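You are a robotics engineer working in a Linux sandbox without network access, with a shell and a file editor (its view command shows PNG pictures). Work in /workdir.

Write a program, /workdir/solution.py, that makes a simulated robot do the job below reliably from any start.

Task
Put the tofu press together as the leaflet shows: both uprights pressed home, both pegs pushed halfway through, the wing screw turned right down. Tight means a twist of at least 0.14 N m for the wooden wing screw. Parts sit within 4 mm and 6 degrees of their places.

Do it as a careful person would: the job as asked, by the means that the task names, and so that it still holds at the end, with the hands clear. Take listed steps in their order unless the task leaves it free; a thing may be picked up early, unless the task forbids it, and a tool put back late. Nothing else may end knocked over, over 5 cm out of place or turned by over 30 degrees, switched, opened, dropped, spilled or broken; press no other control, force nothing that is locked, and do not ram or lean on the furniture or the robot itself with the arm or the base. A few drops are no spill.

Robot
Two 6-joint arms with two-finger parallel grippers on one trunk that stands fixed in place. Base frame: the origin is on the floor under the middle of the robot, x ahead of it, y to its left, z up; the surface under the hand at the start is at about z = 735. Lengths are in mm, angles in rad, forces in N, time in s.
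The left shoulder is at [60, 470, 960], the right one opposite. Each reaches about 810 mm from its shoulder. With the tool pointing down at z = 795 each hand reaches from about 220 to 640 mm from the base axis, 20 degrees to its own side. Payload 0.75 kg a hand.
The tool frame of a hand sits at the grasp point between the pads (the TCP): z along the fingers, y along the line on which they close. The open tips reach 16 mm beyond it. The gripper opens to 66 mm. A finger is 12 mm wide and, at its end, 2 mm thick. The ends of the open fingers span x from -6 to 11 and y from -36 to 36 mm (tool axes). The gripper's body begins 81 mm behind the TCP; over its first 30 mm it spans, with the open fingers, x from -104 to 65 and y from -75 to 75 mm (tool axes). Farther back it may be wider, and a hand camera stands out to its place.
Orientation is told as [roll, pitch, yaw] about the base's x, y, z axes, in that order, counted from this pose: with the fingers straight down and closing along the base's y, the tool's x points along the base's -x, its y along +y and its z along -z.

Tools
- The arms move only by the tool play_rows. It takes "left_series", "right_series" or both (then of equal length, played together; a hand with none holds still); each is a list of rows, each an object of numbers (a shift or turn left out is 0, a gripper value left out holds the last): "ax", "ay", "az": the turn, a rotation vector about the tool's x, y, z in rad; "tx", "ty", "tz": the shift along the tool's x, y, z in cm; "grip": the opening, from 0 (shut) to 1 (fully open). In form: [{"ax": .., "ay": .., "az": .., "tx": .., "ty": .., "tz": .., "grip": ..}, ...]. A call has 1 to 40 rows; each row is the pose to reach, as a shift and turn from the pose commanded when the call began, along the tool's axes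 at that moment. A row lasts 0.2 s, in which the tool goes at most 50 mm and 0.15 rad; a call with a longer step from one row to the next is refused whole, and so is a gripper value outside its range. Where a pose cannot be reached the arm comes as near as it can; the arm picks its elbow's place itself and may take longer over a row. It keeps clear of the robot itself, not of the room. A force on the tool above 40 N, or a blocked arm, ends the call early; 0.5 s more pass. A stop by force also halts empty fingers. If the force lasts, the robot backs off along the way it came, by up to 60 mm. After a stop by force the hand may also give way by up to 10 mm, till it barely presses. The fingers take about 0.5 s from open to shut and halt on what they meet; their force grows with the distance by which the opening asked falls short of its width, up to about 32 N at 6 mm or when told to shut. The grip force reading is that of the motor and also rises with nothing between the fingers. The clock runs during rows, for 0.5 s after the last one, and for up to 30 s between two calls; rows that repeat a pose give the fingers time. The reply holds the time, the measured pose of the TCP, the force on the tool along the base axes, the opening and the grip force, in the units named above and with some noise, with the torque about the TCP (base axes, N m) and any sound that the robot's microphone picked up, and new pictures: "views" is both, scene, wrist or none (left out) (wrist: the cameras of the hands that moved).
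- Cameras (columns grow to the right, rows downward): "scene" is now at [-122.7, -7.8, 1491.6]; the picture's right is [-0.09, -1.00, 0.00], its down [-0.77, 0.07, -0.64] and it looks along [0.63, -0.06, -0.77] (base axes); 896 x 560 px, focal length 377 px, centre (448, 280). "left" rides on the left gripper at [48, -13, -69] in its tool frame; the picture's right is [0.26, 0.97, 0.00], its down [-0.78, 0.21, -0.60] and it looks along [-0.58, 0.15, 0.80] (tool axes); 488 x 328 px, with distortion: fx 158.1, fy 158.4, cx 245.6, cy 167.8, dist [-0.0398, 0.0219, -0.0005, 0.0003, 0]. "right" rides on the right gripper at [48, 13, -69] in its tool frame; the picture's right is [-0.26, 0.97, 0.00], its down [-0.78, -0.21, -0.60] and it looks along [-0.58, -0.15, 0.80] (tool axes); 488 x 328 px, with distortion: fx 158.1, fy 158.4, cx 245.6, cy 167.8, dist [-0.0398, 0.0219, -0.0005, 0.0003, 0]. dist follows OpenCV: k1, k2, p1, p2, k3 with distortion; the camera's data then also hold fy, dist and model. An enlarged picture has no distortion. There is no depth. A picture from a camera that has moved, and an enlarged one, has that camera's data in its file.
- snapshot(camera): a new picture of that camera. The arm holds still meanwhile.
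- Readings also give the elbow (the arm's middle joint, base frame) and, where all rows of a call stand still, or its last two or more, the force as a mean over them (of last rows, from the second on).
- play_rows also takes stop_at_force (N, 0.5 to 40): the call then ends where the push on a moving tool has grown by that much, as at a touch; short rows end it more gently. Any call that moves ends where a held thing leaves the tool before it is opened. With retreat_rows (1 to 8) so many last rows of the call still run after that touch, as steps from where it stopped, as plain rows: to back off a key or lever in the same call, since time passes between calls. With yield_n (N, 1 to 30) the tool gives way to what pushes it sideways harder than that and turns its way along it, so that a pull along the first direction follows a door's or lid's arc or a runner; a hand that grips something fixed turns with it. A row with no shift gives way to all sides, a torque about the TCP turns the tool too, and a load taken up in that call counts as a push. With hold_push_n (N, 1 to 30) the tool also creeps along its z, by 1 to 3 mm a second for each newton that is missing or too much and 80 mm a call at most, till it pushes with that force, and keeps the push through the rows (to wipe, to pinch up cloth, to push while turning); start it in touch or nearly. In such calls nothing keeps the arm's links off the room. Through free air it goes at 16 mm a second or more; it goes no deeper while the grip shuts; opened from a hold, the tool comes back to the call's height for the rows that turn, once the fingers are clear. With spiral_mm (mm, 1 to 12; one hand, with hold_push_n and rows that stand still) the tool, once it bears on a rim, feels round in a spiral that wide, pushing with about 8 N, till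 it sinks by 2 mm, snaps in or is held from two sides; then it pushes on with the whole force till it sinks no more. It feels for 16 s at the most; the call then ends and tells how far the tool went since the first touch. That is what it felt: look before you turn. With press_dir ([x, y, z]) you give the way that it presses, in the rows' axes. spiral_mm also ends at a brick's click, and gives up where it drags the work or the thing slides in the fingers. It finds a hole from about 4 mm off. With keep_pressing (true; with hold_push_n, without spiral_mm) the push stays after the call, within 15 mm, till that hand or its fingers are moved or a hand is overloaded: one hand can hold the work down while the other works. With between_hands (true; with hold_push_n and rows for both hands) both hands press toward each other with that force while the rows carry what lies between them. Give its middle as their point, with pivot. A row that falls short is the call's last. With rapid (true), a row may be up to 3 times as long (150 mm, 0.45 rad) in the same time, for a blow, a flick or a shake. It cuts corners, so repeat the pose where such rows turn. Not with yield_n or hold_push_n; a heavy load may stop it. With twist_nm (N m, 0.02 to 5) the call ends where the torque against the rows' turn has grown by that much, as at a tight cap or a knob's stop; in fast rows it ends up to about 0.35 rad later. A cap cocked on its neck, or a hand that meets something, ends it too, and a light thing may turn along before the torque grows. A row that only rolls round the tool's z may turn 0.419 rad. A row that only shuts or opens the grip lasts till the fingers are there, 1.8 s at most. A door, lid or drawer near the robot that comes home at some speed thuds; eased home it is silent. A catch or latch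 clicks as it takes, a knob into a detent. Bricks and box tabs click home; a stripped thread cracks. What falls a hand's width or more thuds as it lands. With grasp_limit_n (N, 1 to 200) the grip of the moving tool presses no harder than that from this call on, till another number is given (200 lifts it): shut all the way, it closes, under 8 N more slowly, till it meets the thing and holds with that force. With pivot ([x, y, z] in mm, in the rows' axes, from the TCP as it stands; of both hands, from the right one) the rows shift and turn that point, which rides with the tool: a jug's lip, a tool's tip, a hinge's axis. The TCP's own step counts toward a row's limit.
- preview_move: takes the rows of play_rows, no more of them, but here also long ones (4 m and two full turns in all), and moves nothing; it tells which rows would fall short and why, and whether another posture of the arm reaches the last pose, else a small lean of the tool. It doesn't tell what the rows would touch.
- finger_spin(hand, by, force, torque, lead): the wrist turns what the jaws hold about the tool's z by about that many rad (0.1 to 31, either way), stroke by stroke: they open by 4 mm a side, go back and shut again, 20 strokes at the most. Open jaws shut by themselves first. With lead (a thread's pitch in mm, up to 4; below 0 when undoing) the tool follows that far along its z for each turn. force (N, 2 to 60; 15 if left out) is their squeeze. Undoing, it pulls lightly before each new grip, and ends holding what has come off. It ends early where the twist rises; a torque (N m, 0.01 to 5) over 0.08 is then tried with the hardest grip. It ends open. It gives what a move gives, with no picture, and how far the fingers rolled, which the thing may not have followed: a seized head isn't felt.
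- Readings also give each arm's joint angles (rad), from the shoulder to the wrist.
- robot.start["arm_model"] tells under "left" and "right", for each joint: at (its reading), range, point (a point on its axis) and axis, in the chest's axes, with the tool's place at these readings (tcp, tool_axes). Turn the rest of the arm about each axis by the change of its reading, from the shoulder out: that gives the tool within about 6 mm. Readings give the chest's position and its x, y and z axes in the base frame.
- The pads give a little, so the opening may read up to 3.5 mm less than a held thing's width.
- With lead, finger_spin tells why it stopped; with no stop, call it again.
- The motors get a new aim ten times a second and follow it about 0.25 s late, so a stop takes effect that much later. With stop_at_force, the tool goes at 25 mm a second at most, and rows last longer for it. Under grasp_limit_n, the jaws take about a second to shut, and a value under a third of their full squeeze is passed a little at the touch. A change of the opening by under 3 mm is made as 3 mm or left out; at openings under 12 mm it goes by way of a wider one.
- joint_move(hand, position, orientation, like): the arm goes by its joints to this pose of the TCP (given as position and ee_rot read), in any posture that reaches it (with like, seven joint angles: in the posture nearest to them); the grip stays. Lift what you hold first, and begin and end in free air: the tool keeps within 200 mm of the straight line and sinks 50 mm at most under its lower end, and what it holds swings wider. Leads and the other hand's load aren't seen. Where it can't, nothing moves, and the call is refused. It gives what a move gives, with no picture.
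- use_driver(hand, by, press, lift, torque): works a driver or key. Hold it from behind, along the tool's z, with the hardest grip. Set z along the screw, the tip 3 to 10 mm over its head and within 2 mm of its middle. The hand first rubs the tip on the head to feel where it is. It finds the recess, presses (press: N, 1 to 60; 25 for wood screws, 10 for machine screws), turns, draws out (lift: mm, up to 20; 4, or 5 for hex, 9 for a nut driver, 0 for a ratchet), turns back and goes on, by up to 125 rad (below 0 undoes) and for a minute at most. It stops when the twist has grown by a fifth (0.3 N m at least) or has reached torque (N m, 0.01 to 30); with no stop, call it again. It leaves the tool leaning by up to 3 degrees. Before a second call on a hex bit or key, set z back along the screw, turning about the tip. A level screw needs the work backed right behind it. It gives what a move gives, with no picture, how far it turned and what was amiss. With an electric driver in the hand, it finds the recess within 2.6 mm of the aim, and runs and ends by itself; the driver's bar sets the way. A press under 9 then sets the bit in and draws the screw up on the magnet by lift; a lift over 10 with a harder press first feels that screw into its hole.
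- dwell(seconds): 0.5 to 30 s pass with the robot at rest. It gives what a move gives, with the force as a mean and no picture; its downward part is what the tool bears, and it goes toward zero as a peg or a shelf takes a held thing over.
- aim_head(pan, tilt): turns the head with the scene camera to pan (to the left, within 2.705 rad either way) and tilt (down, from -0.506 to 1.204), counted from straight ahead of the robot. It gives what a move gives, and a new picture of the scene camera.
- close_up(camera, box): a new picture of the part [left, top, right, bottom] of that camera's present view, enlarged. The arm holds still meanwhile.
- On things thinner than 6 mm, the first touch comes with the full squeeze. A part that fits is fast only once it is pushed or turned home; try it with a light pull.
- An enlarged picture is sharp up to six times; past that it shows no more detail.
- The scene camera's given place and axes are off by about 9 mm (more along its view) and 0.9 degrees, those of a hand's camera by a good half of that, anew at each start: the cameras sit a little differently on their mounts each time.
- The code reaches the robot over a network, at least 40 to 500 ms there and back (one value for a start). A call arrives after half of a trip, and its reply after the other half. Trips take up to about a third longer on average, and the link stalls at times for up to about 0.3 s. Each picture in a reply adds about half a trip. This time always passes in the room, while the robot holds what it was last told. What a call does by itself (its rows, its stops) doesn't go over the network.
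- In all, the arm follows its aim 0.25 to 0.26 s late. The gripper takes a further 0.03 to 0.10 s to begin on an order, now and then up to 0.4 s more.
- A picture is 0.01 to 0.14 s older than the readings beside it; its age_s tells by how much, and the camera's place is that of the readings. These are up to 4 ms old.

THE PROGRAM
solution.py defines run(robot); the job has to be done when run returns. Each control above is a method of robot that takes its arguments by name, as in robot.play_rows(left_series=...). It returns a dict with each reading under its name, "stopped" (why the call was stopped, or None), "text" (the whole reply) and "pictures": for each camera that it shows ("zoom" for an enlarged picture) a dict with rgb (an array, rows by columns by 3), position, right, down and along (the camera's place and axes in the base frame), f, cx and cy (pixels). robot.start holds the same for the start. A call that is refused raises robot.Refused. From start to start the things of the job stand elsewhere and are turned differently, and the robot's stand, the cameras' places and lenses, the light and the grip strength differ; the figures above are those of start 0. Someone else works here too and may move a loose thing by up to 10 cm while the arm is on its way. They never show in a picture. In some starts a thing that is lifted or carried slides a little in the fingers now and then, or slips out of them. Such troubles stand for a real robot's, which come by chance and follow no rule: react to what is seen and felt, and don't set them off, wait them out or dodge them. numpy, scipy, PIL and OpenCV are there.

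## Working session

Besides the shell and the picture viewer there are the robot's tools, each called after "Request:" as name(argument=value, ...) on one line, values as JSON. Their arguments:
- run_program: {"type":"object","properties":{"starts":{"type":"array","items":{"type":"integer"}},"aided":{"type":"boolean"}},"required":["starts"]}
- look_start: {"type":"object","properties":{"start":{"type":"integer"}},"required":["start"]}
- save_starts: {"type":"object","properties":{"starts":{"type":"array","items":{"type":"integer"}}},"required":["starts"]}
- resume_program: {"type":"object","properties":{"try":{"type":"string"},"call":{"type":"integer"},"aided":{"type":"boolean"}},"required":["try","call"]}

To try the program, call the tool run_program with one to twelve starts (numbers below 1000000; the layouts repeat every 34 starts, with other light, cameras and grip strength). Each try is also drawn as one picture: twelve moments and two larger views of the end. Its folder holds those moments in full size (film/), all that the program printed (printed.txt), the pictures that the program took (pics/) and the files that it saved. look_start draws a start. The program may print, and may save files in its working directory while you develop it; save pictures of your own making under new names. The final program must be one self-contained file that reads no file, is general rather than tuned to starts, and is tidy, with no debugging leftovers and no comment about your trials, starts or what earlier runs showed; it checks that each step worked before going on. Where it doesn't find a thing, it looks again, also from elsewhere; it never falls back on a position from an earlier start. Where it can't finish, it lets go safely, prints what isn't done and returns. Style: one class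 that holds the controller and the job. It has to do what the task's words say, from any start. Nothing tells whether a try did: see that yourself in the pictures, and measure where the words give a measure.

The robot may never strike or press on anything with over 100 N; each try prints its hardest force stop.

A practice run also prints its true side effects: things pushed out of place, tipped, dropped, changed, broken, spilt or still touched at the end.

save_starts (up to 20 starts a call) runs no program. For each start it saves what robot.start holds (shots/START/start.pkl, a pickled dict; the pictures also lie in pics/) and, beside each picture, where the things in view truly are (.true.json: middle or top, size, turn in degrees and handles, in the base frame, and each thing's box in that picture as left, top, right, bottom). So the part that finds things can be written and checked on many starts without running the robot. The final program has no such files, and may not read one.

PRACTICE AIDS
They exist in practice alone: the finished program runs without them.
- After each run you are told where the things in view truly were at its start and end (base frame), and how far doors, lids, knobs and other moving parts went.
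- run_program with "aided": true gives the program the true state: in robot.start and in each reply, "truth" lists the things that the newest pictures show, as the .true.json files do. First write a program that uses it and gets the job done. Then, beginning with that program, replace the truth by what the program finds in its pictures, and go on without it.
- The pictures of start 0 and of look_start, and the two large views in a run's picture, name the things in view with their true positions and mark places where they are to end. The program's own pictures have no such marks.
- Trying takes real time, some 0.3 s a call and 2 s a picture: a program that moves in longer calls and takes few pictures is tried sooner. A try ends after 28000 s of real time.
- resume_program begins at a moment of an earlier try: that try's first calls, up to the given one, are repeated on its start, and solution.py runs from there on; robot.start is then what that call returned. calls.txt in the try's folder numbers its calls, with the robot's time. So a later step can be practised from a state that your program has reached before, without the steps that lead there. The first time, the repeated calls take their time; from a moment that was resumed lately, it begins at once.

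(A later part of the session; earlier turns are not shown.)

```bash
cd /workdir; grep -n "## left peg" runs/036_start189/printed.txt; awk '/## left peg/{f=1} f{print} /## wing screw/{exit}' runs/036_start189/printed.txt | cut -c1-260; for r in 036_start209 036_start184 032_start178 032_start182 032_start190; do echo $r;  awk '/## left peg/{f=1} f{print} /## wing screw/{exit}' runs/$r/printed.txt | grep -E "feed|PUSH|held|DONE|look" | cut -c1-150 | grep -vE "base 0.00"; done
```

```text
203:## left peg
356:## left peg
## left peg
  plan peg right cost 8.6 way 0.0 direct False w8.0 pad [0. 0. 9.] tilt 0 (3.8s)
  plan peg right cost 8.7 way 0.0 direct False w8.0 pad [0. 0. 9.] tilt 0 (3.3s)
  look 453 all 0.90 base 0.96 0.1/0.0 | tool 0.9/0.1 | peg 0.3/0.3 0.89
  look 456 all 0.89 base 0.96 0.0/0.0 | tool 0.6/0.0 | peg 0.1/0.1 0.90
  grasp 459 right w8.0 gap 7.4 F33.1 tilt 0
  look 462 all 0.92 base 0.98 0.0/0.0 | tool 0.3/0.0 | peg 0.8/0.4 0.90
  meet cost 8.7 w8.0 pad [  0.   0. -34.] at [318.   50.9 869.5] (3.7s)
  look 468 all 0.86 base 0.98 0.1/0.0 | tool 0.5/0.1 | tool 1.1/0.8 | peg 0.2/0.8 0.88
  look 472 all 0.86 base 0.99 0.1/0.0 | tool 0.4/0.1 | tool 0.1/0.0 | peg 0.1/0.0 0.86
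  grasp 474 left w8.0 gap 7.4 F32.7 tilt 73
== ck 478 fetched t=773.0 real=1153
  look 482 all 0.86 base 0.97 0.1/0.0 | tool 1.1/0.1 | upright 0.1/0.0 0.86 | peg 0.6/0.3 0.73
  settle 484 x2 False tol 0.6 miss 3.7
  look 486 all 0.85 base 0.97 0.1/0.0 | tool 0.3/0.0 | upright 0.0/0.0 0.89 | peg 0.2/0.3 0.74
  settle 493 x7 True tol 0.6 miss 1.4
  feed 496 55.7/1.0 52.0/0.5 46.8/3.0 42.5/3.5 F [-8.6  8.9  3.9]
  look 498 all 0.86 base 0.92 11.7/4.1 | tool 0.3/0.1 | upright 0.2/0.3 0.90 | peg 1.1/2.9 0.79
  settle 505 x6 True tol 0.6 miss 0.4
  feed 507 54.8/0.4 47.2/4.4 41.7/4.8 F [-8.3 10.1  3.6]
  look 509 all 0.85 base 0.96 6.5/2.3 | tool 0.3/0.2 | upright 0.2/0.2 0.92 | peg 5.0/1.0 0.73
  feed 514 47.8/2.1 34.2/3.6 21.3/3.0 9.1/3.4 0.8/3.5 -1.5/3.2 F [-11.    9.1   5.9]
  look 516 all 0.89 base 0.45 14.8/5.2 | tool 0.5/0.1 | upright 0.2/0.2 0.87 | peg 5.1/3.7 0.80
 held left peg: out 25.5 lag 26.4 aside 6.4 askew 6.5
  look 521 all 0.89 base 0.97 0.1/0.0 | peg 3.8/4.5 0.89 | upright 0.1/0.0 0.91
 PUSH left peg: out 29.2 lag 29.6 aside 1.3 askew 4.5
  look 524 all 0.86 base 0.24 0.1/0.0 | tool 0.8/0.0 | peg 0.2/0.2 0.71
  look 528 all 0.86 base 0.00 0.0/0.0 | tool 0.5/0.1 | peg 0.1/0.1 0.70
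  settle 532 x4 True tol 1.0 miss 0.7
  grasp 533 left w8.0 gap 7.4 F32.8 tilt 90
  settle 536 x3 False tol 1.0 miss 1.6
 held left peg: out 0.4 lag 0.9 aside 1.7 askew 4.2
  look 541 all 0.85 base 0.97 17.6/4.5 | peg 2.0/0.9 0.46 | upright 0.0/0.0 0.94
 DONE left peg: out -1.5 lag -1.5 aside 0.7 askew 0.9
== ck 541  t=890.9 real=1291
## right peg
  plan peg right cost 9.5 way 0.0 direct False w8.0 pad [0. 0. 9.] tilt 0 (3.2s)
  look 544 all 0.81 base 0.62 0.0/0.0 | tool 0.6/0.1 | peg 0.5/0.2 0.86
  look 547 all 0.79 base 0.62 0.0/0.0 | tool 0.2/0.0 | peg 0.0/0.1 0.85
  grasp 550 right w8.0 gap 7.4 F33.2 tilt 0
  look 553 all 0.76 base 0.69 0.0/0.0 | tool 0.2/0.0 | peg 0.3/0.6 0.86
  meet cost 9.4 w8.0 pad [  0.   0. -34.] at [350.9  34.8 864.1] (2.7s)
  look 558 all 0.77 base 0.82 0.1/0.0 | tool 0.4/0.2 | tool 0.7/0.4 | peg 0.3/0.7 0.88
  look 563 all 0.76 base 0.79 0.1/0.0 | tool 0.6/0.1 | tool 0.1/0.1 | peg 0.2/0.2 0.90
  grasp 565 left w8.0 gap 7.4 F32.7 tilt 71
== ck 569 fetched t=950.1 real=1347
  look 573 all 0.83 base 0.85 0.0/0.1 | tool 0.8/0.2 | upright 0.6/0.5 0.81 | peg 0.4/0.5 0.85
  settle 575 x2 False tol 0.6 miss 1.8
  look 577 all 0.85 base 0.80 0.1/0.0 | tool 0.5/0.1 | upright 0.1/0.1 0.85 | peg 0.2/0.2 0.88
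  feed 582 54.5/0.2 50.9/0.6 47.4/0.5 45.0/1.4 F [-7.4  9.2  2.8]
  look 584 all 0.85 base 0.64 0.2/0.0 | tool 0.4/0.1 | upright 0.1/0.1 0.81 | peg 0.4/0.2 0.84
  feed 589 45.4/1.2 34.1/0.6 22.6/0.8 11.3/0.9 2.2/1.0 0.4/0.6 F [-8.6 10.8  4. ]
  look 591 all 0.88 base 0.55 0.1/0.0 | tool 0.6/0.1 | upright 0.5/0.5 0.88 | peg 0.1/0.4 0.91
 held right peg: out -0.0 lag 0.0 aside 0.7 askew 0.9
  look 597 all 0.87 base 0.71 0.1/0.0 | peg 0.4/0.3 0.87 | upright 0.1/0.1 0.85
 DONE right peg: out 0.2 lag 0.2 aside 0.8 askew 0.3
== ck 597  t=998.0 real=1397
## wing screw
036_start209
  look 437 all 0.87 base 0.97 0.0/0.0 | tool 0.8/0.1 | peg 0.3/0.2 0.84
  look 441 all 0.86 base 0.97 0.0/0.0 | tool 0.6/0.0 | peg 0.2/0.2 0.85
  look 447 all 0.90 base 0.96 0.0/0.0 | tool 0.2/0.0 | peg 0.4/0.1 0.90
  look 453 all 0.79 base 0.51 0.0/0.0 | tool 1.3/0.2 | tool 1.7/0.4 | peg 0.4/0.6 0.84
  look 457 all 0.79 base 0.46 0.0/0.0 | tool 0.2/0.1 | tool 0.3/0.0 | peg 0.3/0.3 0.86
  look 469 all 0.86 base 0.91 0.0/0.0 | tool 0.9/0.2 | upright 0.0/0.0 0.90 | peg 0.3/0.4 0.84
  look 473 all 0.85 base 0.87 0.1/0.0 | tool 0.5/0.1 | upright 0.0/0.0 0.94 | peg 0.1/0.2 0.85
  feed 480 55.1/0.4 52.5/0.8 49.5/0.7 46.4/0.9 44.7/0.6 F [-5.1  2.9 -2.1]
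  look 482 all 0.86 base 0.91 0.1/0.0 | tool 0.3/0.1 | upright 0.1/0.0 0.96 | peg 0.1/0.2 0.82
  feed 487 44.6/0.8 33.6/0.6 24.0/0.4 13.4/0.8 3.4/1.3 -0.6/0.9 F [-5.1  4.1  4.4]
  look 489 all 0.90 base 0.88 0.2/0.0 | tool 0.2/0.1 | upright 0.3/0.2 0.96 | peg 0.2/0.2 0.97
 held left peg: out -0.6 lag -0.5 aside 0.6 askew 0.2
  look 494 all 0.91 base 0.92 0.0/0.0 | peg 0.6/0.3 0.86 | upright 0.0/0.0 0.94
 DONE left peg: out -1.0 lag -1.0 aside 0.7 askew 0.3
  look 497 all 0.84 base 0.98 0.1/0.0 | tool 0.7/0.1 | peg 0.5/0.2 0.86
  look 500 all 0.83 base 0.97 0.0/0.0 | tool 0.2/0.0 | peg 0.2/0.1 0.85
  look 505 all 0.85 base 0.97 0.0/0.0 | tool 0.5/0.2 | peg 0.8/0.3 0.94
  look 508 all 0.86 base 0.81 0.1/0.0 | tool 0.4/0.2 | upright 0.0/0.0 0.91 | peg 0.3/0.2 0.85
  look 512 all 0.87 base 0.82 0.1/0.0 | tool 0.4/0.1 | upright 0.0/0.0 0.97 | peg 0.2/0.1 0.88
  feed 518 53.6/0.3 49.6/0.3 45.9/0.1 44.6/0.2 F [-11.2  -7.2  -1. ]
  look 520 all 0.88 base 0.91 0.0/0.0 | tool 0.2/0.1 | upright 0.0/0.1 0.97 | peg 0.2/0.5 0.89
  feed 523 44.5/0.2 34.1/0.4 27.7/0.4 25.7/0.6 F [-11.9  -8.1  -0.5]
  look 525 all 0.87 base 0.96 0.1/0.0 | tool 0.2/0.1 | upright 0.1/0.1 0.83 | peg 0.1/0.6 0.86
 held right peg: out 25.6 lag 25.6 aside 0.3 askew 0.7
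  look 530 all 0.90 base 0.95 0.1/0.0 | peg 2.1/1.2 0.84 | upright 0.1/0.1 0.92
 PUSH right peg: out 27.6 lag 27.7 aside 0.6 askew 1.2
  look 533 all 0.76 base 0.63 0.1/0.0 | tool 0.7/0.2 | peg 0.1/0.0 0.77
  look 536 all 0.79 base 0.76 0.0/0.0 | tool 0.5/0.0 | peg 0.1/0.0 0.78
 held right peg: out 0.9 lag 1.0 aside 0.3 askew 1.6
  look 546 all 0.92 base 0.95 0.3/0.0 | peg 1.4/0.3 0.90 | upright 0.0/0.0 0.97
 DONE right peg: out -0.5 lag -0.5 aside 0.6 askew 0.3
036_start184
  look 510 all 0.83 base 0.98 0.1/0.0 | tool 1.1/0.1 | peg 0.9/0.4 0.80
  look 513 all 0.81 base 0.99 0.0/0.0 | tool 0.6/0.0 | peg 0.2/0.2 0.78
  look 520 all 0.86 base 0.98 0.1/0.0 | tool 0.6/0.0 | peg 0.4/0.8 0.85
  look 529 all 0.85 base 0.99 0.1/0.0 | tool 0.5/0.2 | tool 1.6/0.1 | peg 0.9/0.4 0.85
  look 534 all 0.84 base 0.99 0.0/0.0 | tool 0.3/0.1 | tool 0.4/0.0 | peg 0.1/0.0 0.86
  look 544 all 0.87 base 0.94 0.1/0.0 | tool 1.0/0.1 | upright 0.0/0.0 0.97 | peg 0.2/0.7 0.89
  look 548 all 0.87 base 0.99 0.0/0.0 | tool 0.2/0.1 | upright 0.3/0.1 0.94 | peg 0.1/0.1 0.89
  feed 553 55.2/0.2 53.1/1.1 49.0/0.6 45.5/0.3 F [-7.7  5.6  4.4]
  look 555 all 0.88 base 0.99 0.1/0.0 | tool 0.2/0.1 | upright 0.1/0.1 0.96 | peg 0.4/0.6 0.85
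  feed 560 45.6/0.4 34.5/0.2 23.9/1.4 12.8/0.9 2.6/0.8 -0.3/0.7 F [-7.8  5.6  3.7]
  look 562 all 0.91 base 0.96 0.1/0.0 | tool 0.4/0.1 | upright 0.2/0.2 0.97 | peg 0.3/0.7 0.94
 held left peg: out -0.1 lag -0.1 aside 0.4 askew 0.4
  look 568 all 0.93 base 0.97 0.1/0.0 | peg 0.1/1.0 0.92 | upright 0.0/0.0 0.93
 DONE left peg: out -0.1 lag -0.0 aside 0.6 askew 1.0
  look 571 all 0.84 base 0.99 0.1/0.0 | tool 2.3/0.2 | peg 0.7/0.5 0.90
  look 574 all 0.84 base 0.99 0.1/0.0 | tool 0.8/0.1 | peg 0.1/0.1 0.90
  look 584 all 0.90 base 0.95 0.0/0.0 | tool 0.6/0.2 | upright 0.1/0.0 0.98 | peg 0.5/0.2 0.91
  look 588 all 0.86 base 0.91 0.1/0.0 | tool 0.3/0.1 | upright 0.0/0.0 0.97 | peg 0.1/0.3 0.92
  feed 595 55.3/0.6 53.0/0.6 50.6/0.9 48.9/1.3 48.1/1.9 45.5/1.6 F [-12.   -5.2   0.1]
  look 597 all 0.85 base 0.86 0.2/0.0 | tool 0.2/0.1 | upright 0.1/0.0 0.99 | peg 0.8/1.1 0.87
  feed 600 45.9/2.5 36.1/1.1 28.7/1.4 26.1/1.3 F [-11.7  -6.1  -0.7]
  look 602 all 0.86 base 0.94 0.2/0.0 | tool 0.2/0.1 | upright 0.1/0.1 0.98 | peg 0.2/0.8 0.88
 held right peg: out 26.3 lag 26.4 aside 1.2 askew 0.9
  look 607 all 0.90 base 0.92 0.1/0.0 | peg 1.1/0.3 0.89 | upright 0.0/0.1 0.94
 PUSH right peg: out 27.4 lag 27.4 aside 0.6 askew 0.3
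  look 610 all 0.88 base 0.84 0.1/0.0 | tool 1.3/0.2 | peg 0.0/0.0 0.81
  look 613 all 0.89 base 0.10 0.0/0.0 | tool 0.2/0.1 | peg 0.0/0.1 0.83
 held right peg: out -0.0 lag -0.0 aside 0.8 askew 0.1
  look 625 all 0.90 base 0.90 0.2/0.0 | peg 2.2/0.0 0.89 | upright 0.1/0.0 0.95
 DONE right peg: out -2.2 lag -2.2 aside 0.7 askew 0.0
032_start178
  look 528 all 0.87 base 0.97 0.1/0.0 | tool 0.3/0.0 | peg 0.2/0.3 0.86
  look 532 all 0.85 base 0.98 0.0/0.0 | tool 0.3/0.0 | peg 0.1/0.2 0.85
  look 537 all 0.87 base 0.98 0.0/0.0 | tool 0.3/0.1 | peg 0.4/0.1 0.87
  look 543 all 0.84 base 0.72 0.1/0.0 | tool 0.6/0.1 | tool 0.6/0.2 | peg 0.2/0.5 0.90
  look 547 all 0.83 base 0.71 0.0/0.0 | tool 0.1/0.1 | tool 0.1/0.0 | peg 0.1/0.1 0.91
  look 559 all 0.88 base 0.86 0.1/0.0 | tool 1.2/0.4 | upright 0.2/0.1 0.89 | peg 0.6/0.4 0.84
  look 563 all 0.88 base 0.80 0.0/0.0 | tool 0.4/0.2 | upright 0.1/0.2 0.94 | peg 0.0/0.1 0.85
  feed 571 55.0/0.5 52.0/0.4 49.1/0.7 46.5/0.3 46.3/0.3 F [-1.7  0.6 -0.4]
  look 573 all 0.89 base 0.77 0.5/0.1 | tool 0.2/0.1 | upright 0.1/0.2 0.92 | peg 1.1/0.7 0.86
  feed 580 46.9/0.8 37.6/0.9 27.3/1.0 17.1/0.5 7.3/0.7 3.8/0.4 1.1/0.3 0.8/0.3 F [-3.5  4.9  1.9]
 held left peg: out 1.1 lag 1.2 aside 0.8 askew 0.6
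  look 587 all 0.90 base 0.98 0.0/0.0 | peg 0.9/0.2 0.90 | upright 0.0/0.0 0.96
 DONE left peg: out 0.2 lag 0.2 aside 0.6 askew 0.2
  look 590 all 0.81 base 0.90 0.1/0.0 | tool 0.7/0.0 | peg 0.6/0.3 0.85
  look 594 all 0.82 base 0.91 0.0/0.0 | tool 0.3/0.0 | peg 0.1/0.1 0.86
  look 599 all 0.81 base 0.94 0.1/0.0 | tool 0.3/0.1 | peg 0.5/0.2 0.94
  look 602 all 0.86 base 0.80 0.1/0.0 | tool 0.3/0.1 | upright 0.0/0.0 0.91 | peg 0.7/0.5 0.93
  look 605 all 0.86 base 0.79 0.0/0.0 | tool 0.4/0.1 | upright 0.0/0.0 0.99 | peg 0.2/0.1 0.90
  feed 615 55.3/0.7 53.3/1.3 53.2/1.6 53.1/1.8 52.8/2.4 51.3/3.4 49.8/4.4 49.8/4.4 F [-11.   -5.8  -2.8]
  look 617 all 0.85 base 0.83 1.8/0.6 | tool 0.7/0.1 | upright 0.1/0.1 0.88 | peg 0.5/1.3 0.84
  feed 627 54.7/0.7 52.7/1.8 51.6/1.8 49.7/0.4 46.0/1.2 45.6/0.4 F [-8.6 -6.1 -3.4]
  look 629 all 0.87 base 0.85 0.3/0.0 | tool 0.3/0.1 | upright 0.0/0.1 0.99 | peg 0.3/0.9 0.90
  feed 633 45.6/0.2 35.8/1.1 30.2/0.9 27.6/0.9 26.4/0.7 F [7.5 6.2 0.8]
  look 635 all 0.86 base 0.83 0.5/0.1 | tool 0.2/0.1 | upright 0.2/0.2 0.94 | peg 0.1/1.4 0.85
 held right peg: out 27.1 lag 27.2 aside 0.8 askew 1.8
  look 640 all 0.90 base 0.77 0.1/0.0 | peg 0.7/1.5 0.85 | upright 0.1/0.1 0.95
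 PUSH right peg: out 27.7 lag 27.8 aside 0.7 askew 1.5
  look 643 all 0.82 base 0.88 0.0/0.0 | tool 0.2/0.2 | peg 0.1/0.1 0.74
  look 647 all 0.81 base 0.86 0.0/0.0 | tool 0.3/0.1 | peg 0.1/0.0 0.76
 held right peg: out 0.3 lag 0.4 aside 0.6 askew 2.0
  look 655 all 0.90 base 0.77 0.0/0.0 | peg 1.4/1.3 0.88 | upright 0.0/0.0 0.96
 DONE right peg: out -1.1 lag -1.0 aside 0.6 askew 1.3
032_start182
  look 500 all 0.90 base 0.95 0.1/0.0 | tool 0.7/0.0 | peg 0.2/0.4 0.90
  look 504 all 0.89 base 0.96 0.1/0.0 | tool 0.4/0.0 | peg 0.2/0.2 0.92
  look 510 all 0.88 base 0.97 0.1/0.0 | tool 0.3/0.0 | peg 0.4/0.3 0.93
  look 516 all 0.83 base 0.86 0.1/0.0 | tool 1.0/0.4 | tool 0.9/0.0 | peg 0.2/0.7 0.89
  look 521 all 0.85 base 0.81 0.1/0.0 | tool 0.7/0.1 | tool 0.1/0.0 | peg 0.1/0.0 0.90
  look 534 all 0.84 base 0.93 0.0/0.0 | tool 0.7/0.3 | upright 0.1/0.0 0.93 | peg 0.3/0.8 0.83
  look 538 all 0.84 base 0.95 0.0/0.0 | tool 0.3/0.2 | upright 0.0/0.0 0.95 | peg 0.2/0.3 0.84
  feed 542 55.1/0.4 52.1/0.8 48.6/0.8 45.5/0.7 F [-9.1  3.   4.6]
  look 544 all 0.86 base 0.97 0.2/0.0 | tool 0.2/0.1 | upright 0.1/0.1 0.97 | peg 0.3/0.4 0.76
  feed 550 45.5/0.9 35.5/0.9 24.3/0.5 14.6/1.1 3.8/1.0 1.2/1.1 0.3/1.1 F [-5.7  2.3  3.3]
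  look 552 all 0.90 base 0.96 0.2/0.0 | tool 0.6/0.2 | upright 0.1/0.1 0.95 | peg 0.9/0.8 0.95
 held left peg: out -0.0 lag -0.0 aside 0.9 askew 0.4
  look 557 all 0.91 base 0.94 0.3/0.0 | peg 0.5/0.4 0.89 | upright 0.0/0.0 0.97
 DONE left peg: out 0.2 lag 0.2 aside 0.7 askew 0.4
  look 560 all 0.85 base 0.98 0.1/0.0 | tool 0.3/0.0 | peg 0.4/0.1 0.90
  look 564 all 0.86 base 0.98 0.0/0.0 | tool 0.3/0.0 | peg 0.0/0.0 0.90
  look 570 all 0.88 base 0.99 0.0/0.0 | tool 0.2/0.1 | peg 0.5/1.0 0.96
  look 573 all 0.89 base 0.87 0.1/0.0 | tool 0.5/0.1 | upright 0.0/0.0 0.52 | peg 0.6/0.4 0.92
  look 577 all 0.89 base 0.85 0.0/0.0 | tool 0.2/0.0 | upright 0.1/0.0 0.99 | peg 0.2/0.3 0.91
  feed 583 54.8/0.1 52.5/0.5 51.1/1.5 49.3/1.0 46.8/0.9 45.4/0.5 F [-13.7  -8.5   0.5]
  look 585 all 0.89 base 0.90 0.3/0.0 | tool 0.2/0.1 | upright 0.0/0.1 0.96 | peg 0.1/0.2 0.92
  feed 589 45.2/1.0 35.7/0.6 28.3/0.8 26.7/0.6 26.6/0.4 F [-6.4 -3.4 -1.7]
  look 591 all 0.89 base 0.96 0.1/0.0 | tool 0.1/0.2 | upright 0.2/0.1 0.85 | peg 0.1/0.4 0.91
 held right peg: out 26.4 lag 26.4 aside 0.5 askew 0.6
  look 596 all 0.92 base 0.97 0.1/0.0 | peg 2.9/0.5 0.89 | upright 0.0/0.0 0.94
 PUSH right peg: out 29.3 lag 29.3 aside 0.6 askew 0.5
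  look 600 all 0.86 base 0.97 0.0/0.0 | tool 0.8/0.3 | peg 0.2/0.1 0.84
  look 604 all 0.86 base 0.98 0.0/0.0 | tool 0.2/0.1 | peg 0.1/0.1 0.84
 held right peg: out 0.2 lag 0.3 aside 1.1 askew 0.6
  look 616 all 0.92 base 0.97 0.0/0.0 | peg 3.4/2.8 0.92 | upright 0.0/0.1 0.93
 PUSH right peg: out -3.1 lag -2.9 aside 0.6 askew 2.8
  look 619 all 0.88 base 0.94 0.1/0.0 | tool 0.9/0.5 | peg 0.1/0.0 0.89
  look 622 all 0.88 base 0.87 0.0/0.0 | tool 0.1/0.2 | peg 0.0/0.0 0.89
 held right peg: out 0.3 lag 0.5 aside 0.1 askew 2.8
  look 633 all 0.92 base 0.97 0.0/0.0 | peg 1.0/2.4 0.93 | upright 0.0/0.0 0.91
 DONE right peg: out -0.7 lag -0.5 aside 0.6 askew 2.4
032_start190
  look 537 all 0.85 base 0.97 0.0/0.0 | tool 1.1/0.1 | peg 0.7/0.4 0.86
  look 541 all 0.83 base 0.95 0.0/0.0 | tool 0.1/0.1 | peg 0.1/0.2 0.85
  look 547 all 0.85 base 0.94 0.0/0.0 | tool 0.1/0.0 | peg 0.7/0.3 0.86
  look 553 all 0.85 base 0.82 0.1/0.0 | tool 0.4/0.2 | tool 0.2/0.2 | peg 0.4/0.9 0.90
  look 558 all 0.86 base 0.75 0.0/0.0 | tool 0.2/0.1 | tool 0.1/0.0 | peg 0.1/0.1 0.89
  look 569 all 0.82 base 0.94 0.0/0.0 | tool 0.2/0.6 | upright 0.1/0.0 0.93 | peg 0.5/0.4 0.84
  look 573 all 0.82 base 0.90 0.1/0.0 | tool 0.4/0.1 | upright 0.2/0.2 0.94 | peg 0.0/0.1 0.86
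  feed 584 54.4/0.8 52.6/1.3 51.1/1.7 50.9/1.9 51.0/3.4 51.0/3.7 50.8/4.9 F [-9.8  5.8  4.5]
  look 586 all 0.83 base 0.88 0.4/0.0 | tool 0.3/0.1 | upright 0.1/0.1 0.95 | peg 0.6/0.6 0.85
  feed 595 55.5/0.7 52.6/1.1 49.6/0.5 47.3/0.4 45.7/0.5 45.0/1.0 F [-7.4  4.7  5.2]
  look 597 all 0.83 base 0.84 0.2/0.0 | tool 0.3/0.1 | upright 0.0/0.1 0.97 | peg 0.2/0.6 0.82
  feed 604 44.9/0.8 35.3/1.0 25.9/0.9 16.2/0.6 6.8/0.2 2.9/1.3 0.7/0.6 0.1/0.6 F [-5.6  4.5  4.1]
  look 606 all 0.85 base 0.87 0.1/0.0 | tool 0.6/0.0 | upright 0.1/0.2 0.96 | peg 0.1/0.2 0.95
 held left peg: out 0.2 lag 0.2 aside 0.1 askew 0.0
  look 612 all 0.88 base 0.92 0.1/0.0 | peg 0.5/0.4 0.88 | upright 0.0/0.0 0.98
 DONE left peg: out 0.2 lag 0.2 aside 0.8 askew 0.4
  look 615 all 0.85 base 0.94 0.1/0.0 | tool 0.3/0.0 | peg 0.3/0.2 0.90
  look 618 all 0.83 base 0.94 0.1/0.0 | tool 0.4/0.0 | peg 0.1/0.1 0.90
  look 623 all 0.83 base 0.97 0.1/0.0 | tool 0.2/0.1 | peg 0.2/0.4 0.92
  look 626 all 0.86 base 0.90 0.1/0.0 | tool 0.6/0.1 | upright 0.0/0.0 0.98 | peg 0.4/0.5 0.92
  look 630 all 0.86 base 0.94 0.1/0.0 | tool 0.4/0.1 | upright 0.0/0.0 0.98 | peg 0.1/0.0 0.90
  feed 637 56.4/0.5 53.1/1.1 49.5/1.6 48.2/2.0 47.8/2.4 45.8/1.2 45.1/0.4 F [7.5 4.  0.3]
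  look 639 all 0.86 base 0.93 0.2/0.0 | tool 0.2/0.1 | upright 0.0/0.0 0.98 | peg 0.3/0.1 0.90
  feed 642 44.8/0.3 34.4/1.2 28.6/1.3 25.7/1.3 F [-13.   -4.7  -0.6]
  look 644 all 0.87 base 0.98 0.2/0.0 | tool 0.4/0.1 | upright 0.0/0.2 0.93 | peg 0.5/0.5 0.90
 held right peg: out 26.1 lag 26.1 aside 1.8 askew 0.4
  look 649 all 0.89 base 0.94 0.1/0.0 | peg 2.2/1.7 0.84 | upright 0.1/0.1 0.96
 PUSH right peg: out 28.2 lag 28.3 aside 0.7 askew 1.7
  look 652 all 0.86 base 0.70 0.0/0.0 | tool 1.2/0.3 | peg 0.0/0.1 0.73
  look 655 all 0.88 base 0.69 0.1/0.0 | tool 0.5/0.1 | peg 0.1/0.1 0.77
 held right peg: out 0.4 lag 0.5 aside 1.6 askew 1.1
  look 667 all 0.38 base 0.56 0.2/0.0 | peg 1.1/2.0 0.73 | upright 0.0/0.0 0.16
  look 671 all 0.45 base 0.69 1.0/0.0 | peg 1.6/0.3 0.86 | upright 0.0/0.0 0.35
  look 675 all 0.45 base 0.72 0.3/0.1 | peg 1.4/0.4 0.86 | upright 0.0/0.0 0.35
  look 679 all 0.45 base 0.68 0.3/0.1 | peg 1.1/0.3 0.86 | upright 0.0/0.0 0.36
  look 685 all 0.41 base 0.38 1.0/0.4 | tool 0.4/0.1
  look 693 all 0.43 base 0.77 0.1/0.1 | tool 0.2/0.2
  look 699 all 0.45 base 0.73 0.4/0.1 | peg 1.4/0.7 0.86 | upright 0.0/0.0 0.36
  look 703 all 0.45 base 0.71 0.3/0.2 | peg 1.3/0.3 0.86 | upright 0.0/0.0 0.35
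  look 707 all 0.87 base 0.89 8.3/0.1 | peg 2.8/0.3 0.61 | upright 0.1/0.0 0.94
 PUSH right peg: out 11.9 lag 11.9 aside 0.5 askew 0.3
  look 711 all 0.86 base 0.73 0.1/0.0 | tool 1.2/0.2 | peg 0.1/0.4 0.64
  look 714 all 0.87 base 0.82 0.0/0.0 | tool 0.3/0.0 | peg 0.1/0.1 0.66
 held right peg: out -0.2 lag -0.2 aside 0.7 askew 1.1
  look 722 all 0.89 base 0.98 0.0/0.0 | peg 2.7/1.2 0.91 | upright 0.0/0.0 0.96
 PUSH right peg: out 2.5 lag 2.6 aside 0.6 askew 1.2
  look 725 all 0.85 base 0.92 0.1/0.0 | tool 1.0/0.5 | peg 0.1/0.1 0.90
  look 728 all 0.85 base 0.94 0.0/0.0 | tool 0.3/0.1 | peg 0.0/0.0 0.92
 held right peg: out -0.2 lag -0.1 aside 0.9 askew 1.5
  look 737 all 0.88 base 0.96 0.0/0.0 | peg 0.2/1.2 0.90 | upright 0.0/0.0 0.96
 DONE right peg: out -0.2 lag -0.1 aside 0.6 askew 1.2
```

```bash
cd /workdir; cat v.py; python3 v.py 036_start189 486 498 509 516; grep -nE "^(48[0-9]|49[0-9]|50[0-9]|51[0-6]) " runs/036_start189/calls.txt | head -40 | cut -c1-80 | tr '\n' ';'
```

```text
import sys,cv2,numpy as np,glob
run=glob.glob('/workdir/runs/'+sys.argv[1]+'*')[0];ims=[]
for a in sys.argv[2:]:
    f=f'{run}/looks/{int(a):04d}.jpg' if a.isdigit() else glob.glob(f'{run}/{a}*')[0];i=cv2.imread(f);s=min(1,1600/i.shape[1]);ims.append(cv2.resize(i,None,fx=s,fy=s,interpolation=cv2.INTER_AREA))
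w=max(i.shape[1] for i in ims);cv2.imwrite('/workdir/m.png',np.vstack([cv2.copyMakeBorder(i,0,2,0,w-i.shape[1],0) for i in ims]))
480:480 784.0 s play_rows;481:481 784.1 s close_up;482:482 784.3 s close_up;483:483 788.1 s play_rows;484:484 789.8 s play_rows;485:485 789.9 s close_up;486:486 790.0 s close_up;487:487 794.0 s play_rows;488:488 795.6 s play_rows;489:489 797.2 s play_rows;490:490 798.8 s play_rows;491:491 800.4 s play_rows;492:492 802.0 s play_rows;493:493 803.6 s play_rows;494:494 804.9 s play_rows;495:495 806.1 s play_rows;496:496 807.3 s play_rows;497:497 807.4 s close_up;498:498 807.6 s close_up;499:499 810.9 s play_rows;500:500 813.6 s play_rows;501:501 815.2 s play_rows;502:502 816.8 s play_rows;503:503 818.5 s play_rows;504:504 820.1 s play_rows;505:505 821.7 s play_rows;506:506 822.9 s play_rows;507:507 824.6 s play_rows;508:508 824.6 s close_up;509:509 824.8 s close_up;510:510 828.7 s play_rows;511:511 830.3 s play_rows;512:512 831.9 s play_rows;513:513 833.3 s play_rows;514:514 834.5 s play_rows;515:515 834.6 s close_up;516:516 834.8 s close_up;
```

View /workdir/m.png

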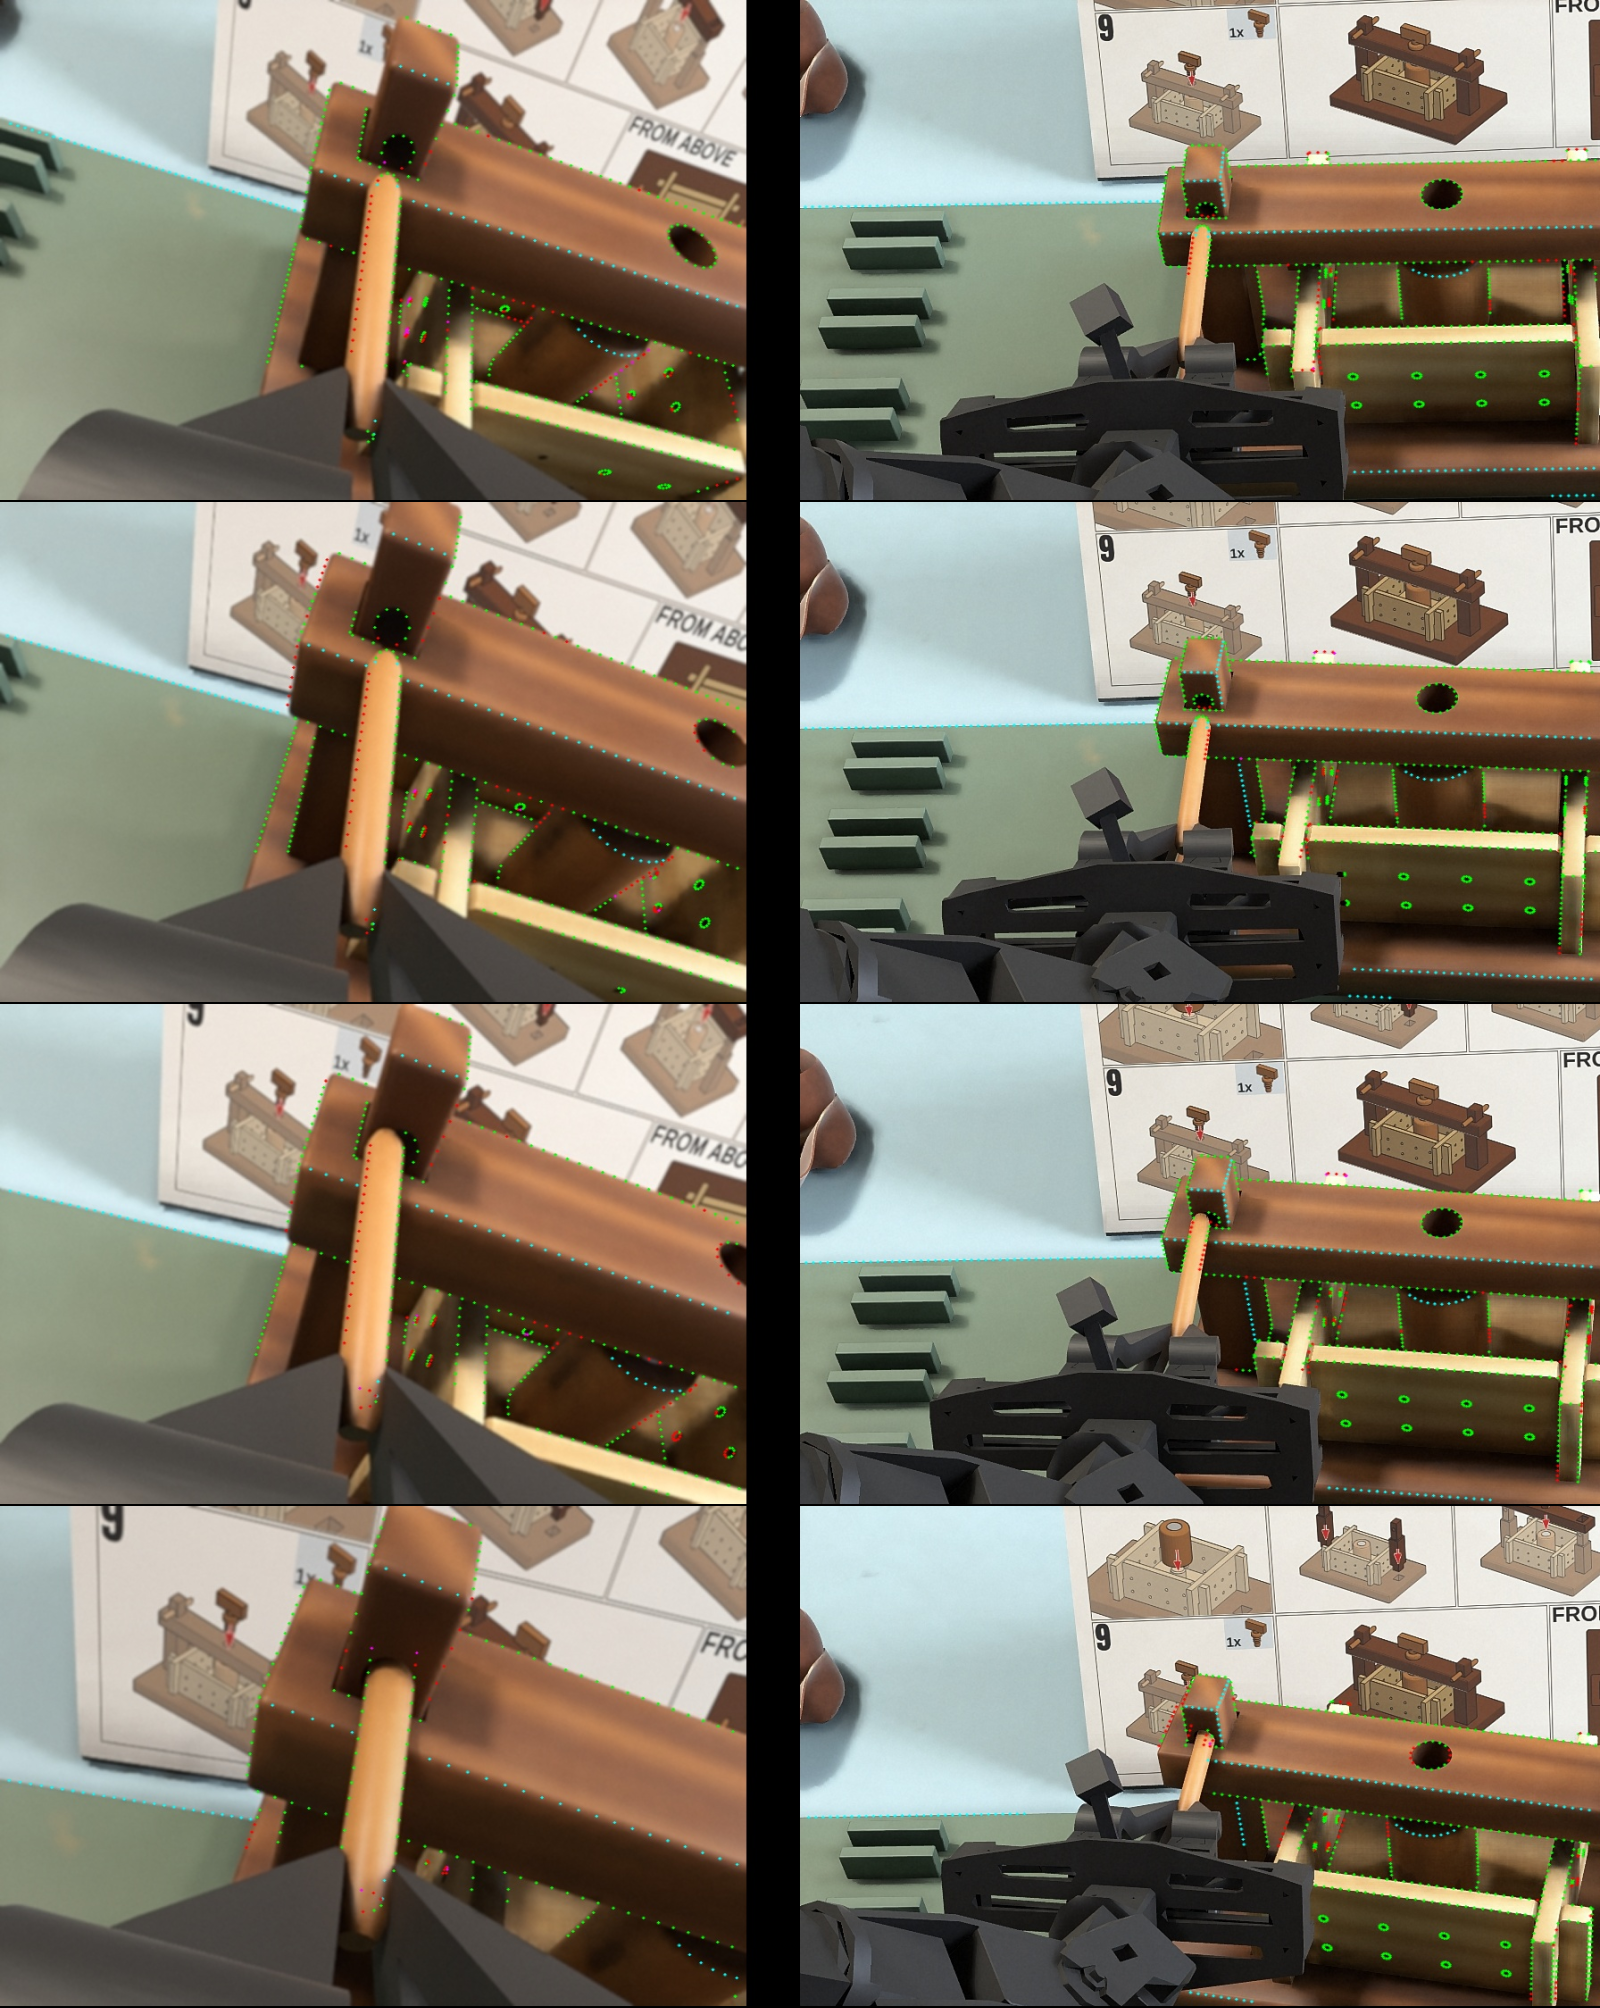

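```bash
cd /workdir; python3 - <<'EOF'
import cv2,numpy as np
ims=[]
for n in (474,482,486,498):
    import glob
    f=glob.glob(f'runs/036_start189/looks/{n:04d}.jpg')
    if not f: f=[f'runs/036_start189/looks/0472.jpg']
    i=cv2.imread(f[0]);print(i.shape)
    if n==474: ims.append(cv2.resize(i,(1600,int(1600*i.shape[0]/i.shape[1]))));continue
    a=cv2.resize(i[120:520,330:530],None,fx=2,fy=2,interpolation=cv2.INTER_CUBIC);b=cv2.resize(i[200:440,1250:1410],(533,800),interpolation=cv2.INTER_CUBIC)
    ims.append(np.hstack([a,b[:,200:333+100]]))
row=np.hstack(ims[1:]);row=cv2.resize(row,(1600,int(1600*row.shape[0]/row.shape[1])))
cv2.imwrite('m.png',np.vstack([ims[0],row]))
EOF
cat src/i_see.py | sed -n '/def look/,$p' | head -190; sed -n '/^def fit/,$p' src/d_vision.py
```

```text
(560, 2688, 3)
(560, 1792, 3)
(560, 1792, 3)
(560, 1792, 3)
    def look_alikes(self, kind):
        """Turns under which a part has much the same outline."""
        if kind is self.kinds.upright:
            return [np.pi * X, np.pi / 2 * Z, np.pi * unit(X + Y)]
        if kind is self.kinds.screw:
            return [a * DEG * Z for a in (-60, -30, 30, 60, 90)]
        if kind is self.kinds.beam:
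            return [np.pi / 2 * Y]
        return [np.pi * X] if kind is self.kinds.block else []

    def missing(self, kind):
        return sum(step.kind is kind for step in self.steps) - sum(part.kind is kind for part in self.parts)

    def find_parts(self, views):
        """Seeks whatever parts are not accounted for, the large ones first."""
        kinds = self.kinds
        for kind in (kinds.beam, kinds.long, kinds.short, kinds.plate, kinds.upright, kinds.block, kinds.screw, kinds.peg):
            for _ in range(self.missing(kind)):
                part = self.find(kind, views)
                if part:
                    self.parts.append(part)

    def find_fingers(self, arm, views):
        """Finds where the hand's camera truly sits from the outline of the open fingers."""
        given, best = arm.eye.local.copy(), None
        for start in np.array([(0, 0, 0), (5, 5, 5), (-5, 5, -5), (5, -5, -5), (-5, -5, 5)], float):
            arm.eye.local = shifted(given, start)
            fingers = frame(pose(), arm.tool, hand_shape(FULL_OPENING))
            search(views, [fingers], [], arm.eye, np.linalg.inv(spread(5, 0.1)))
            result = fit(views, [fingers], [], [(arm.eye, given, spread(7, 0.25))], (3, 2, 1.5, 1, 1))
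            if best is None or result.share(fingers) > best[0]:
                best = (result.share(fingers), arm.eye.local)
        arm.eye.local = best[1]

    def calibrate(self, arm):
        """Learns an arm's error by looking at the base from a few sides."""
        self.grip(arm, FULL_OPENING)
        tips = [(0, -45, 16), (0, 45, 16), (0, 0, -25)]
        views = [self.picture(arm.eye, carry(arm.tool.local, tips))]
        toward = unit((self.base.local[:3, 3] - arm.shoulder) * [1, 1, 0])
        facing, good = np.arctan2(toward[1], toward[0]), 0
        for back, high, lean, spin in ((170, 200, 0, 0), (130, 170, -0.3, 0.9), (130, 170, 0.3, -0.9)) * 2:
            axes = turn(facing * Z) @ turn(lean * X) @ turn(-0.25 * Y) @ turn(spin * Z) @ TOOL_DOWN
            target = self.within_reach(arm, pose(self.base.local[:3, 3] - back * toward + high * Z, axes))
            self.travel(arm, self.posture(arm, target))
            if len(views) == 1:
                views.append(self.picture(arm.eye, carry(arm.tool.local, tips)))
                self.find_fingers(arm, views)
            seen = self.look([arm], [], self.in_kit([(x, y, 0) for x in (-120, 100) for y in (-200, 200)]), head=False)
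            good += seen.share(self.base) > 0.55
            if good == 3:
                return
        raise Trouble(f"the {arm.side} hand's camera does not find the base")

    def look(self, arms, parts, points, head=True):
        """Fits the hands, what they hold, the base and the given parts to new pictures of these
        points. Where one of them matches poorly, it is sought more and more widely."""
        views = [self.picture(arm.eye, points) for arm in arms] + ([self.picture(self.head, points)] if head else [])
        held = [arm.held for arm in arms if arm.held]
        for part in held:
            part.doubt = part.doubt + np.linalg.inv(spread(0.4, 0.5)) * (part.parent is not self.base)
        parts = [part for part in parts if not among(part, held)] + held
        nodes = [arm.tool for arm in arms] + parts + [self.base]
        things = [self.base, self.board] + [p for p in self.parts if p.step or among(p, parts)]
        starts = [node.local.copy() for node in nodes]
        doubts = [self.tool_doubt(arm) for arm in arms] + [node.doubt for node in nodes[len(arms):]]
        result, at_base = self.match(views, things, nodes, starts, doubts), head and self.over_base(points).any()
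        for limit, shift, angle in ((0.78, 5, 9), (0.6, 15, 22)):
            poor = [part for part in parts if result.share(part) < limit and not (part.step and limit > 0.7)]
            lost = at_base and result.seen(*self.built()) > 20 and result.share(*self.built()) < limit - 0.13
            if not poor and not lost:
                break
            judged, poor = poor + self.built() * bool(lost), poor + [self.base] * bool(lost)
            found = [node.local for node in nodes]
            wider = [doubt + self.wandering(node, shift, angle) if among(node, poor) else doubt
                     for node, doubt in zip(nodes, doubts)]
            second = self.match(views, things, nodes, starts, wider)
            if second.share(*judged) > result.share(*judged) + 0.07:
                result = second
            else:
                for node, place in zip(nodes, found):
                    node.local = place
        result.views = views
        if result.share(*things) < 0.35:
            for node, start in zip(nodes, starts):
                node.local = start
            return result
        blocks = [result.covariance[6 * k:6 * k + 6, 6 * k:6 * k + 6] for k in range(len(nodes))]
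        for arm, block in zip(arms, blocks):
            self.correct(arm, block)
        for part, block in zip(parts, blocks[len(arms):]):
            part.doubt = block + np.linalg.inv(spread(0.15, 0.1))
        self.base.doubt = blocks[-1] + sliding(0.1)
        return result

    def wandering(self, node, shift, angle):
        """The covariance of the ways in which a thing may have moved unseen."""
        if node is self.base:
            return sliding(shift, angle / 2)
        if node.parent is None:
            return sliding(shift, angle / 2) + np.linalg.inv(spread(shift / 4, angle / 5))
        if node.parent is not self.base:
            return swinging(node, shift, angle)
        if node.kind is self.kinds.screw:
            return np.linalg.inv(spread(shift / 10, np.array([0.2, 0.2, 1]) * angle))
        if node.kind is self.kinds.peg:
            return np.linalg.inv(spread(np.array([shift, 0.6, 0.15]), np.array([0.3, 0.2, 2.0])))
        if node.kind is self.kinds.long:
            foot = node.local[:3, 3] * [1, 1, 0]
            return pivoting(node, foot, np.array([0.1, 0.1, 0.2]) * shift, np.array([0.1, 0.5, 0.05]) * angle)
        return np.linalg.inv(spread(shift / 2, angle / 2))

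    def match(self, views, things, nodes, starts, doubts):
        """Fits frames from these starting poses, with a search first for those much in doubt."""
        blockers = self.blockers()
        for node, start in zip(nodes, starts):
            node.local = start.copy()
        sizes = [np.sqrt(np.diag(d)[:3].max()) + 60 * np.sqrt(np.diag(d)[3:].max()) for d in doubts]
        for node, doubt, size in zip(nodes, doubts, sizes):
            if size > 3.5:
                search(views, things, blockers, node, doubt * 1.5, 4000 if size > 10 else 1500)
        beliefs = [(node, start, np.linalg.inv(doubt)) for node, start, doubt in zip(nodes, starts, doubts)]
        beliefs.append((self.head, self.head.home, spread(0.4, 0.02)))
        return fit(views, things, blockers, beliefs, (4, 2.5, 1.5, 1, 1) if max(sizes) > 2 else (2.5, 1.5, 1, 1))

    def best_match(self, views, node, starts, doubt):
        """Fits one thing, or the base with all that is on it, from each of these poses and leaves it at
        the best; tells how well it matches."""
        things = self.built() if node is self.base else [node]
        tries = [(self.match(views, things, [node], [start], [doubt]).share(*things), node.local) for start in starts]
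        share, node.local = max(tries, key=lambda attempt: attempt[0])
        node.doubt = doubt * min(1.0, 2.0 / doubt[0, 0])
        return share
def fit(views, things, blockers, beliefs, reaches=(4, 2.5, 1.5, 1.0)):
    """Moves the frames in beliefs, (frame, expected pose, information), till the edges of the
    things lie on those in the pictures. Tells the covariance and how well each thing matches."""
    free = [b[0] for b in beliefs]
    groups, normal = [], np.eye(6 * len(free))
    for reach in reaches:
        solids = solids_of(blockers)
        groups = [visible_edges(v, t, solids, 1.0 + 0.3 * reach) for v in views for t in things]
        groups = [g for g in groups if len(g.pixels)]
        for g in groups:
            find_edges(g, reach)
        for tight in (0.5, 0.35, 0.25):
            normal, pull = np.zeros((6 * len(free),) * 2), np.zeros(6 * len(free))
            for k, (node, expected, information) in enumerate(beliefs):
                part = slice(6 * k, 6 * k + 6)
                normal[part, part] += information
                pull[part] += information @ gap(node.local, expected)
            for g in groups:
                miss, rows = edge_rows(g, free)
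                width = np.maximum(tight * reach * g.scale, 0.5)
                noise = 0.5 ** 2 + (0.35 * g.scale) ** 2 + 0.3 * width ** 2
                weight = g.weight * g.strength / (1 + (miss / width) ** 2) ** 1.5 / noise * 0.5
                normal += rows.T @ (rows * weight[:, None])
                pull += rows.T @ (miss * weight)
                g.miss = miss
            if free:
                step = np.linalg.solve(normal, pull)
                for k, node in enumerate(free):
                    node.local = nudge(node.local, step[6 * k:6 * k + 6])
    matched, seen = {}, {}
    for g in groups:
        good = (g.strength > 0) * np.exp(-(g.miss / np.maximum(0.9 * g.scale, 1.2)) ** 2)
        matched[id(g.node)] = matched.get(id(g.node), 0) + (good * g.weight).sum()
        seen[id(g.node)] = seen.get(id(g.node), 0) + g.weight.sum()
    return Record(covariance=np.linalg.inv(normal),
                  seen=lambda *nodes: sum(seen.get(id(n), 0) for n in nodes),
                  share=lambda *nodes: (sum(matched.get(id(n), 0) for n in nodes)
                                        / max(sum(seen.get(id(n), 0) for n in nodes), 8)))


def slope_maps(view, blur):
    """The strength of the picture's edges by direction, smeared over so many pixels."""
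    if blur not in view.slopes:
        dx, dy = (cv2.Sobel(view.image, cv2.CV_32F, *d, scale=1 / 8) for d in ((1, 0), (0, 1)))
        xx, yy, xy = (dx * dx).sum(2), (dy * dy).sum(2), (dx * dy).sum(2)
        size = np.sqrt(xx + yy)
        bearing = 0.5 * np.arctan2(2 * xy, xx - yy)
        size = np.clip((size - 0.015) / 0.06, 0, 1)
        disc = cv2.getStructuringElement(cv2.MORPH_ELLIPSE, (2 * (blur // 2) + 1,) * 2)
        maps = []
        for k in range(8):
            layer = size * np.maximum(np.cos(2 * (bearing - k * np.pi / 8)), 0) ** 3
            layer = cv2.dilate(cv2.blur(layer.astype(np.float32), (3, 3)), disc)
            maps.append(cv2.GaussianBlur(layer, (0, 0), 0.5 * blur))
        view.slopes[blur] = np.array(maps)
    return view.slopes[blur]


def edge_score(view, blur, pixels, normal):
    """The edge strength under samples at these pixels (any leading axes), none outside the picture."""
    maps = slope_maps(view, blur)
    layer = np.round(np.arctan2(normal[..., 1], normal[..., 0]) * 8 / np.pi).astype(int) % 8
    u, v = np.round(pixels[..., 0]).astype(int), np.round(pixels[..., 1]).astype(int)
    inside = (u >= 0) & (v >= 0) & (u < view.size[0]) & (v < view.size[1])
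    return maps[layer, v.clip(0, view.size[1] - 1), u.clip(0, view.size[0] - 1)] * inside


def search(views, things, blockers, node, covariance, tries=1500):
    """Moves one frame to where the things' edges match best, within the given spread."""
    solids = solids_of(blockers)
    groups = [visible_edges(v, t, solids, 2.0) for v in views for t in things]
    stride = 1 + sum(len(g.pixels) for g in groups) // 450
    chance = np.random.default_rng(0)
    root = np.linalg.cholesky(covariance + 1e-10 * np.eye(6))
    start, origin = node.local.copy(), world(node)[:3, 3]
    outer = np.eye(3) if node.parent is None else world(node.parent)[:3, :3]
    pool = np.zeros((1, 6))
    for width, blur in ((1.0, 7), (0.4, 5), (0.2, 3), (0.1, 3)):
        draws = pool[chance.integers(len(pool), size=tries)] + width * chance.standard_normal((tries, 6))
        draws[:len(pool)] = pool
        steps = draws @ root.T
        turns, shifts = turn(steps[:, 3:] @ outer.T), steps[:, :3] @ outer.T
        score, total = np.zeros(tries), 1e-6
        for g in groups:
            sign = among(node, lineage(g.node)) - among(node, lineage(g.view.eye))
            if not sign or not len(g.pixels):
                continue
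            points = carry(world(g.node), g.local[::stride]) - origin
            if sign > 0:
                points = points @ turns.transpose(0, 2, 1) + shifts[:, None]
            else:
                points = (points - shifts[:, None]) @ turns
            pixels = project(g.view, points + origin)[0]
            score += edge_score(g.view, blur, pixels, g.normal[::stride]) @ g.weight[::stride]
            total += g.weight[::stride].sum()
        score = score / total - 0.004 * (draws ** 2).sum(1)
        pool = draws[np.argsort(-score)[:12]]
    node.local = nudge(start, root @ pool[0])
```

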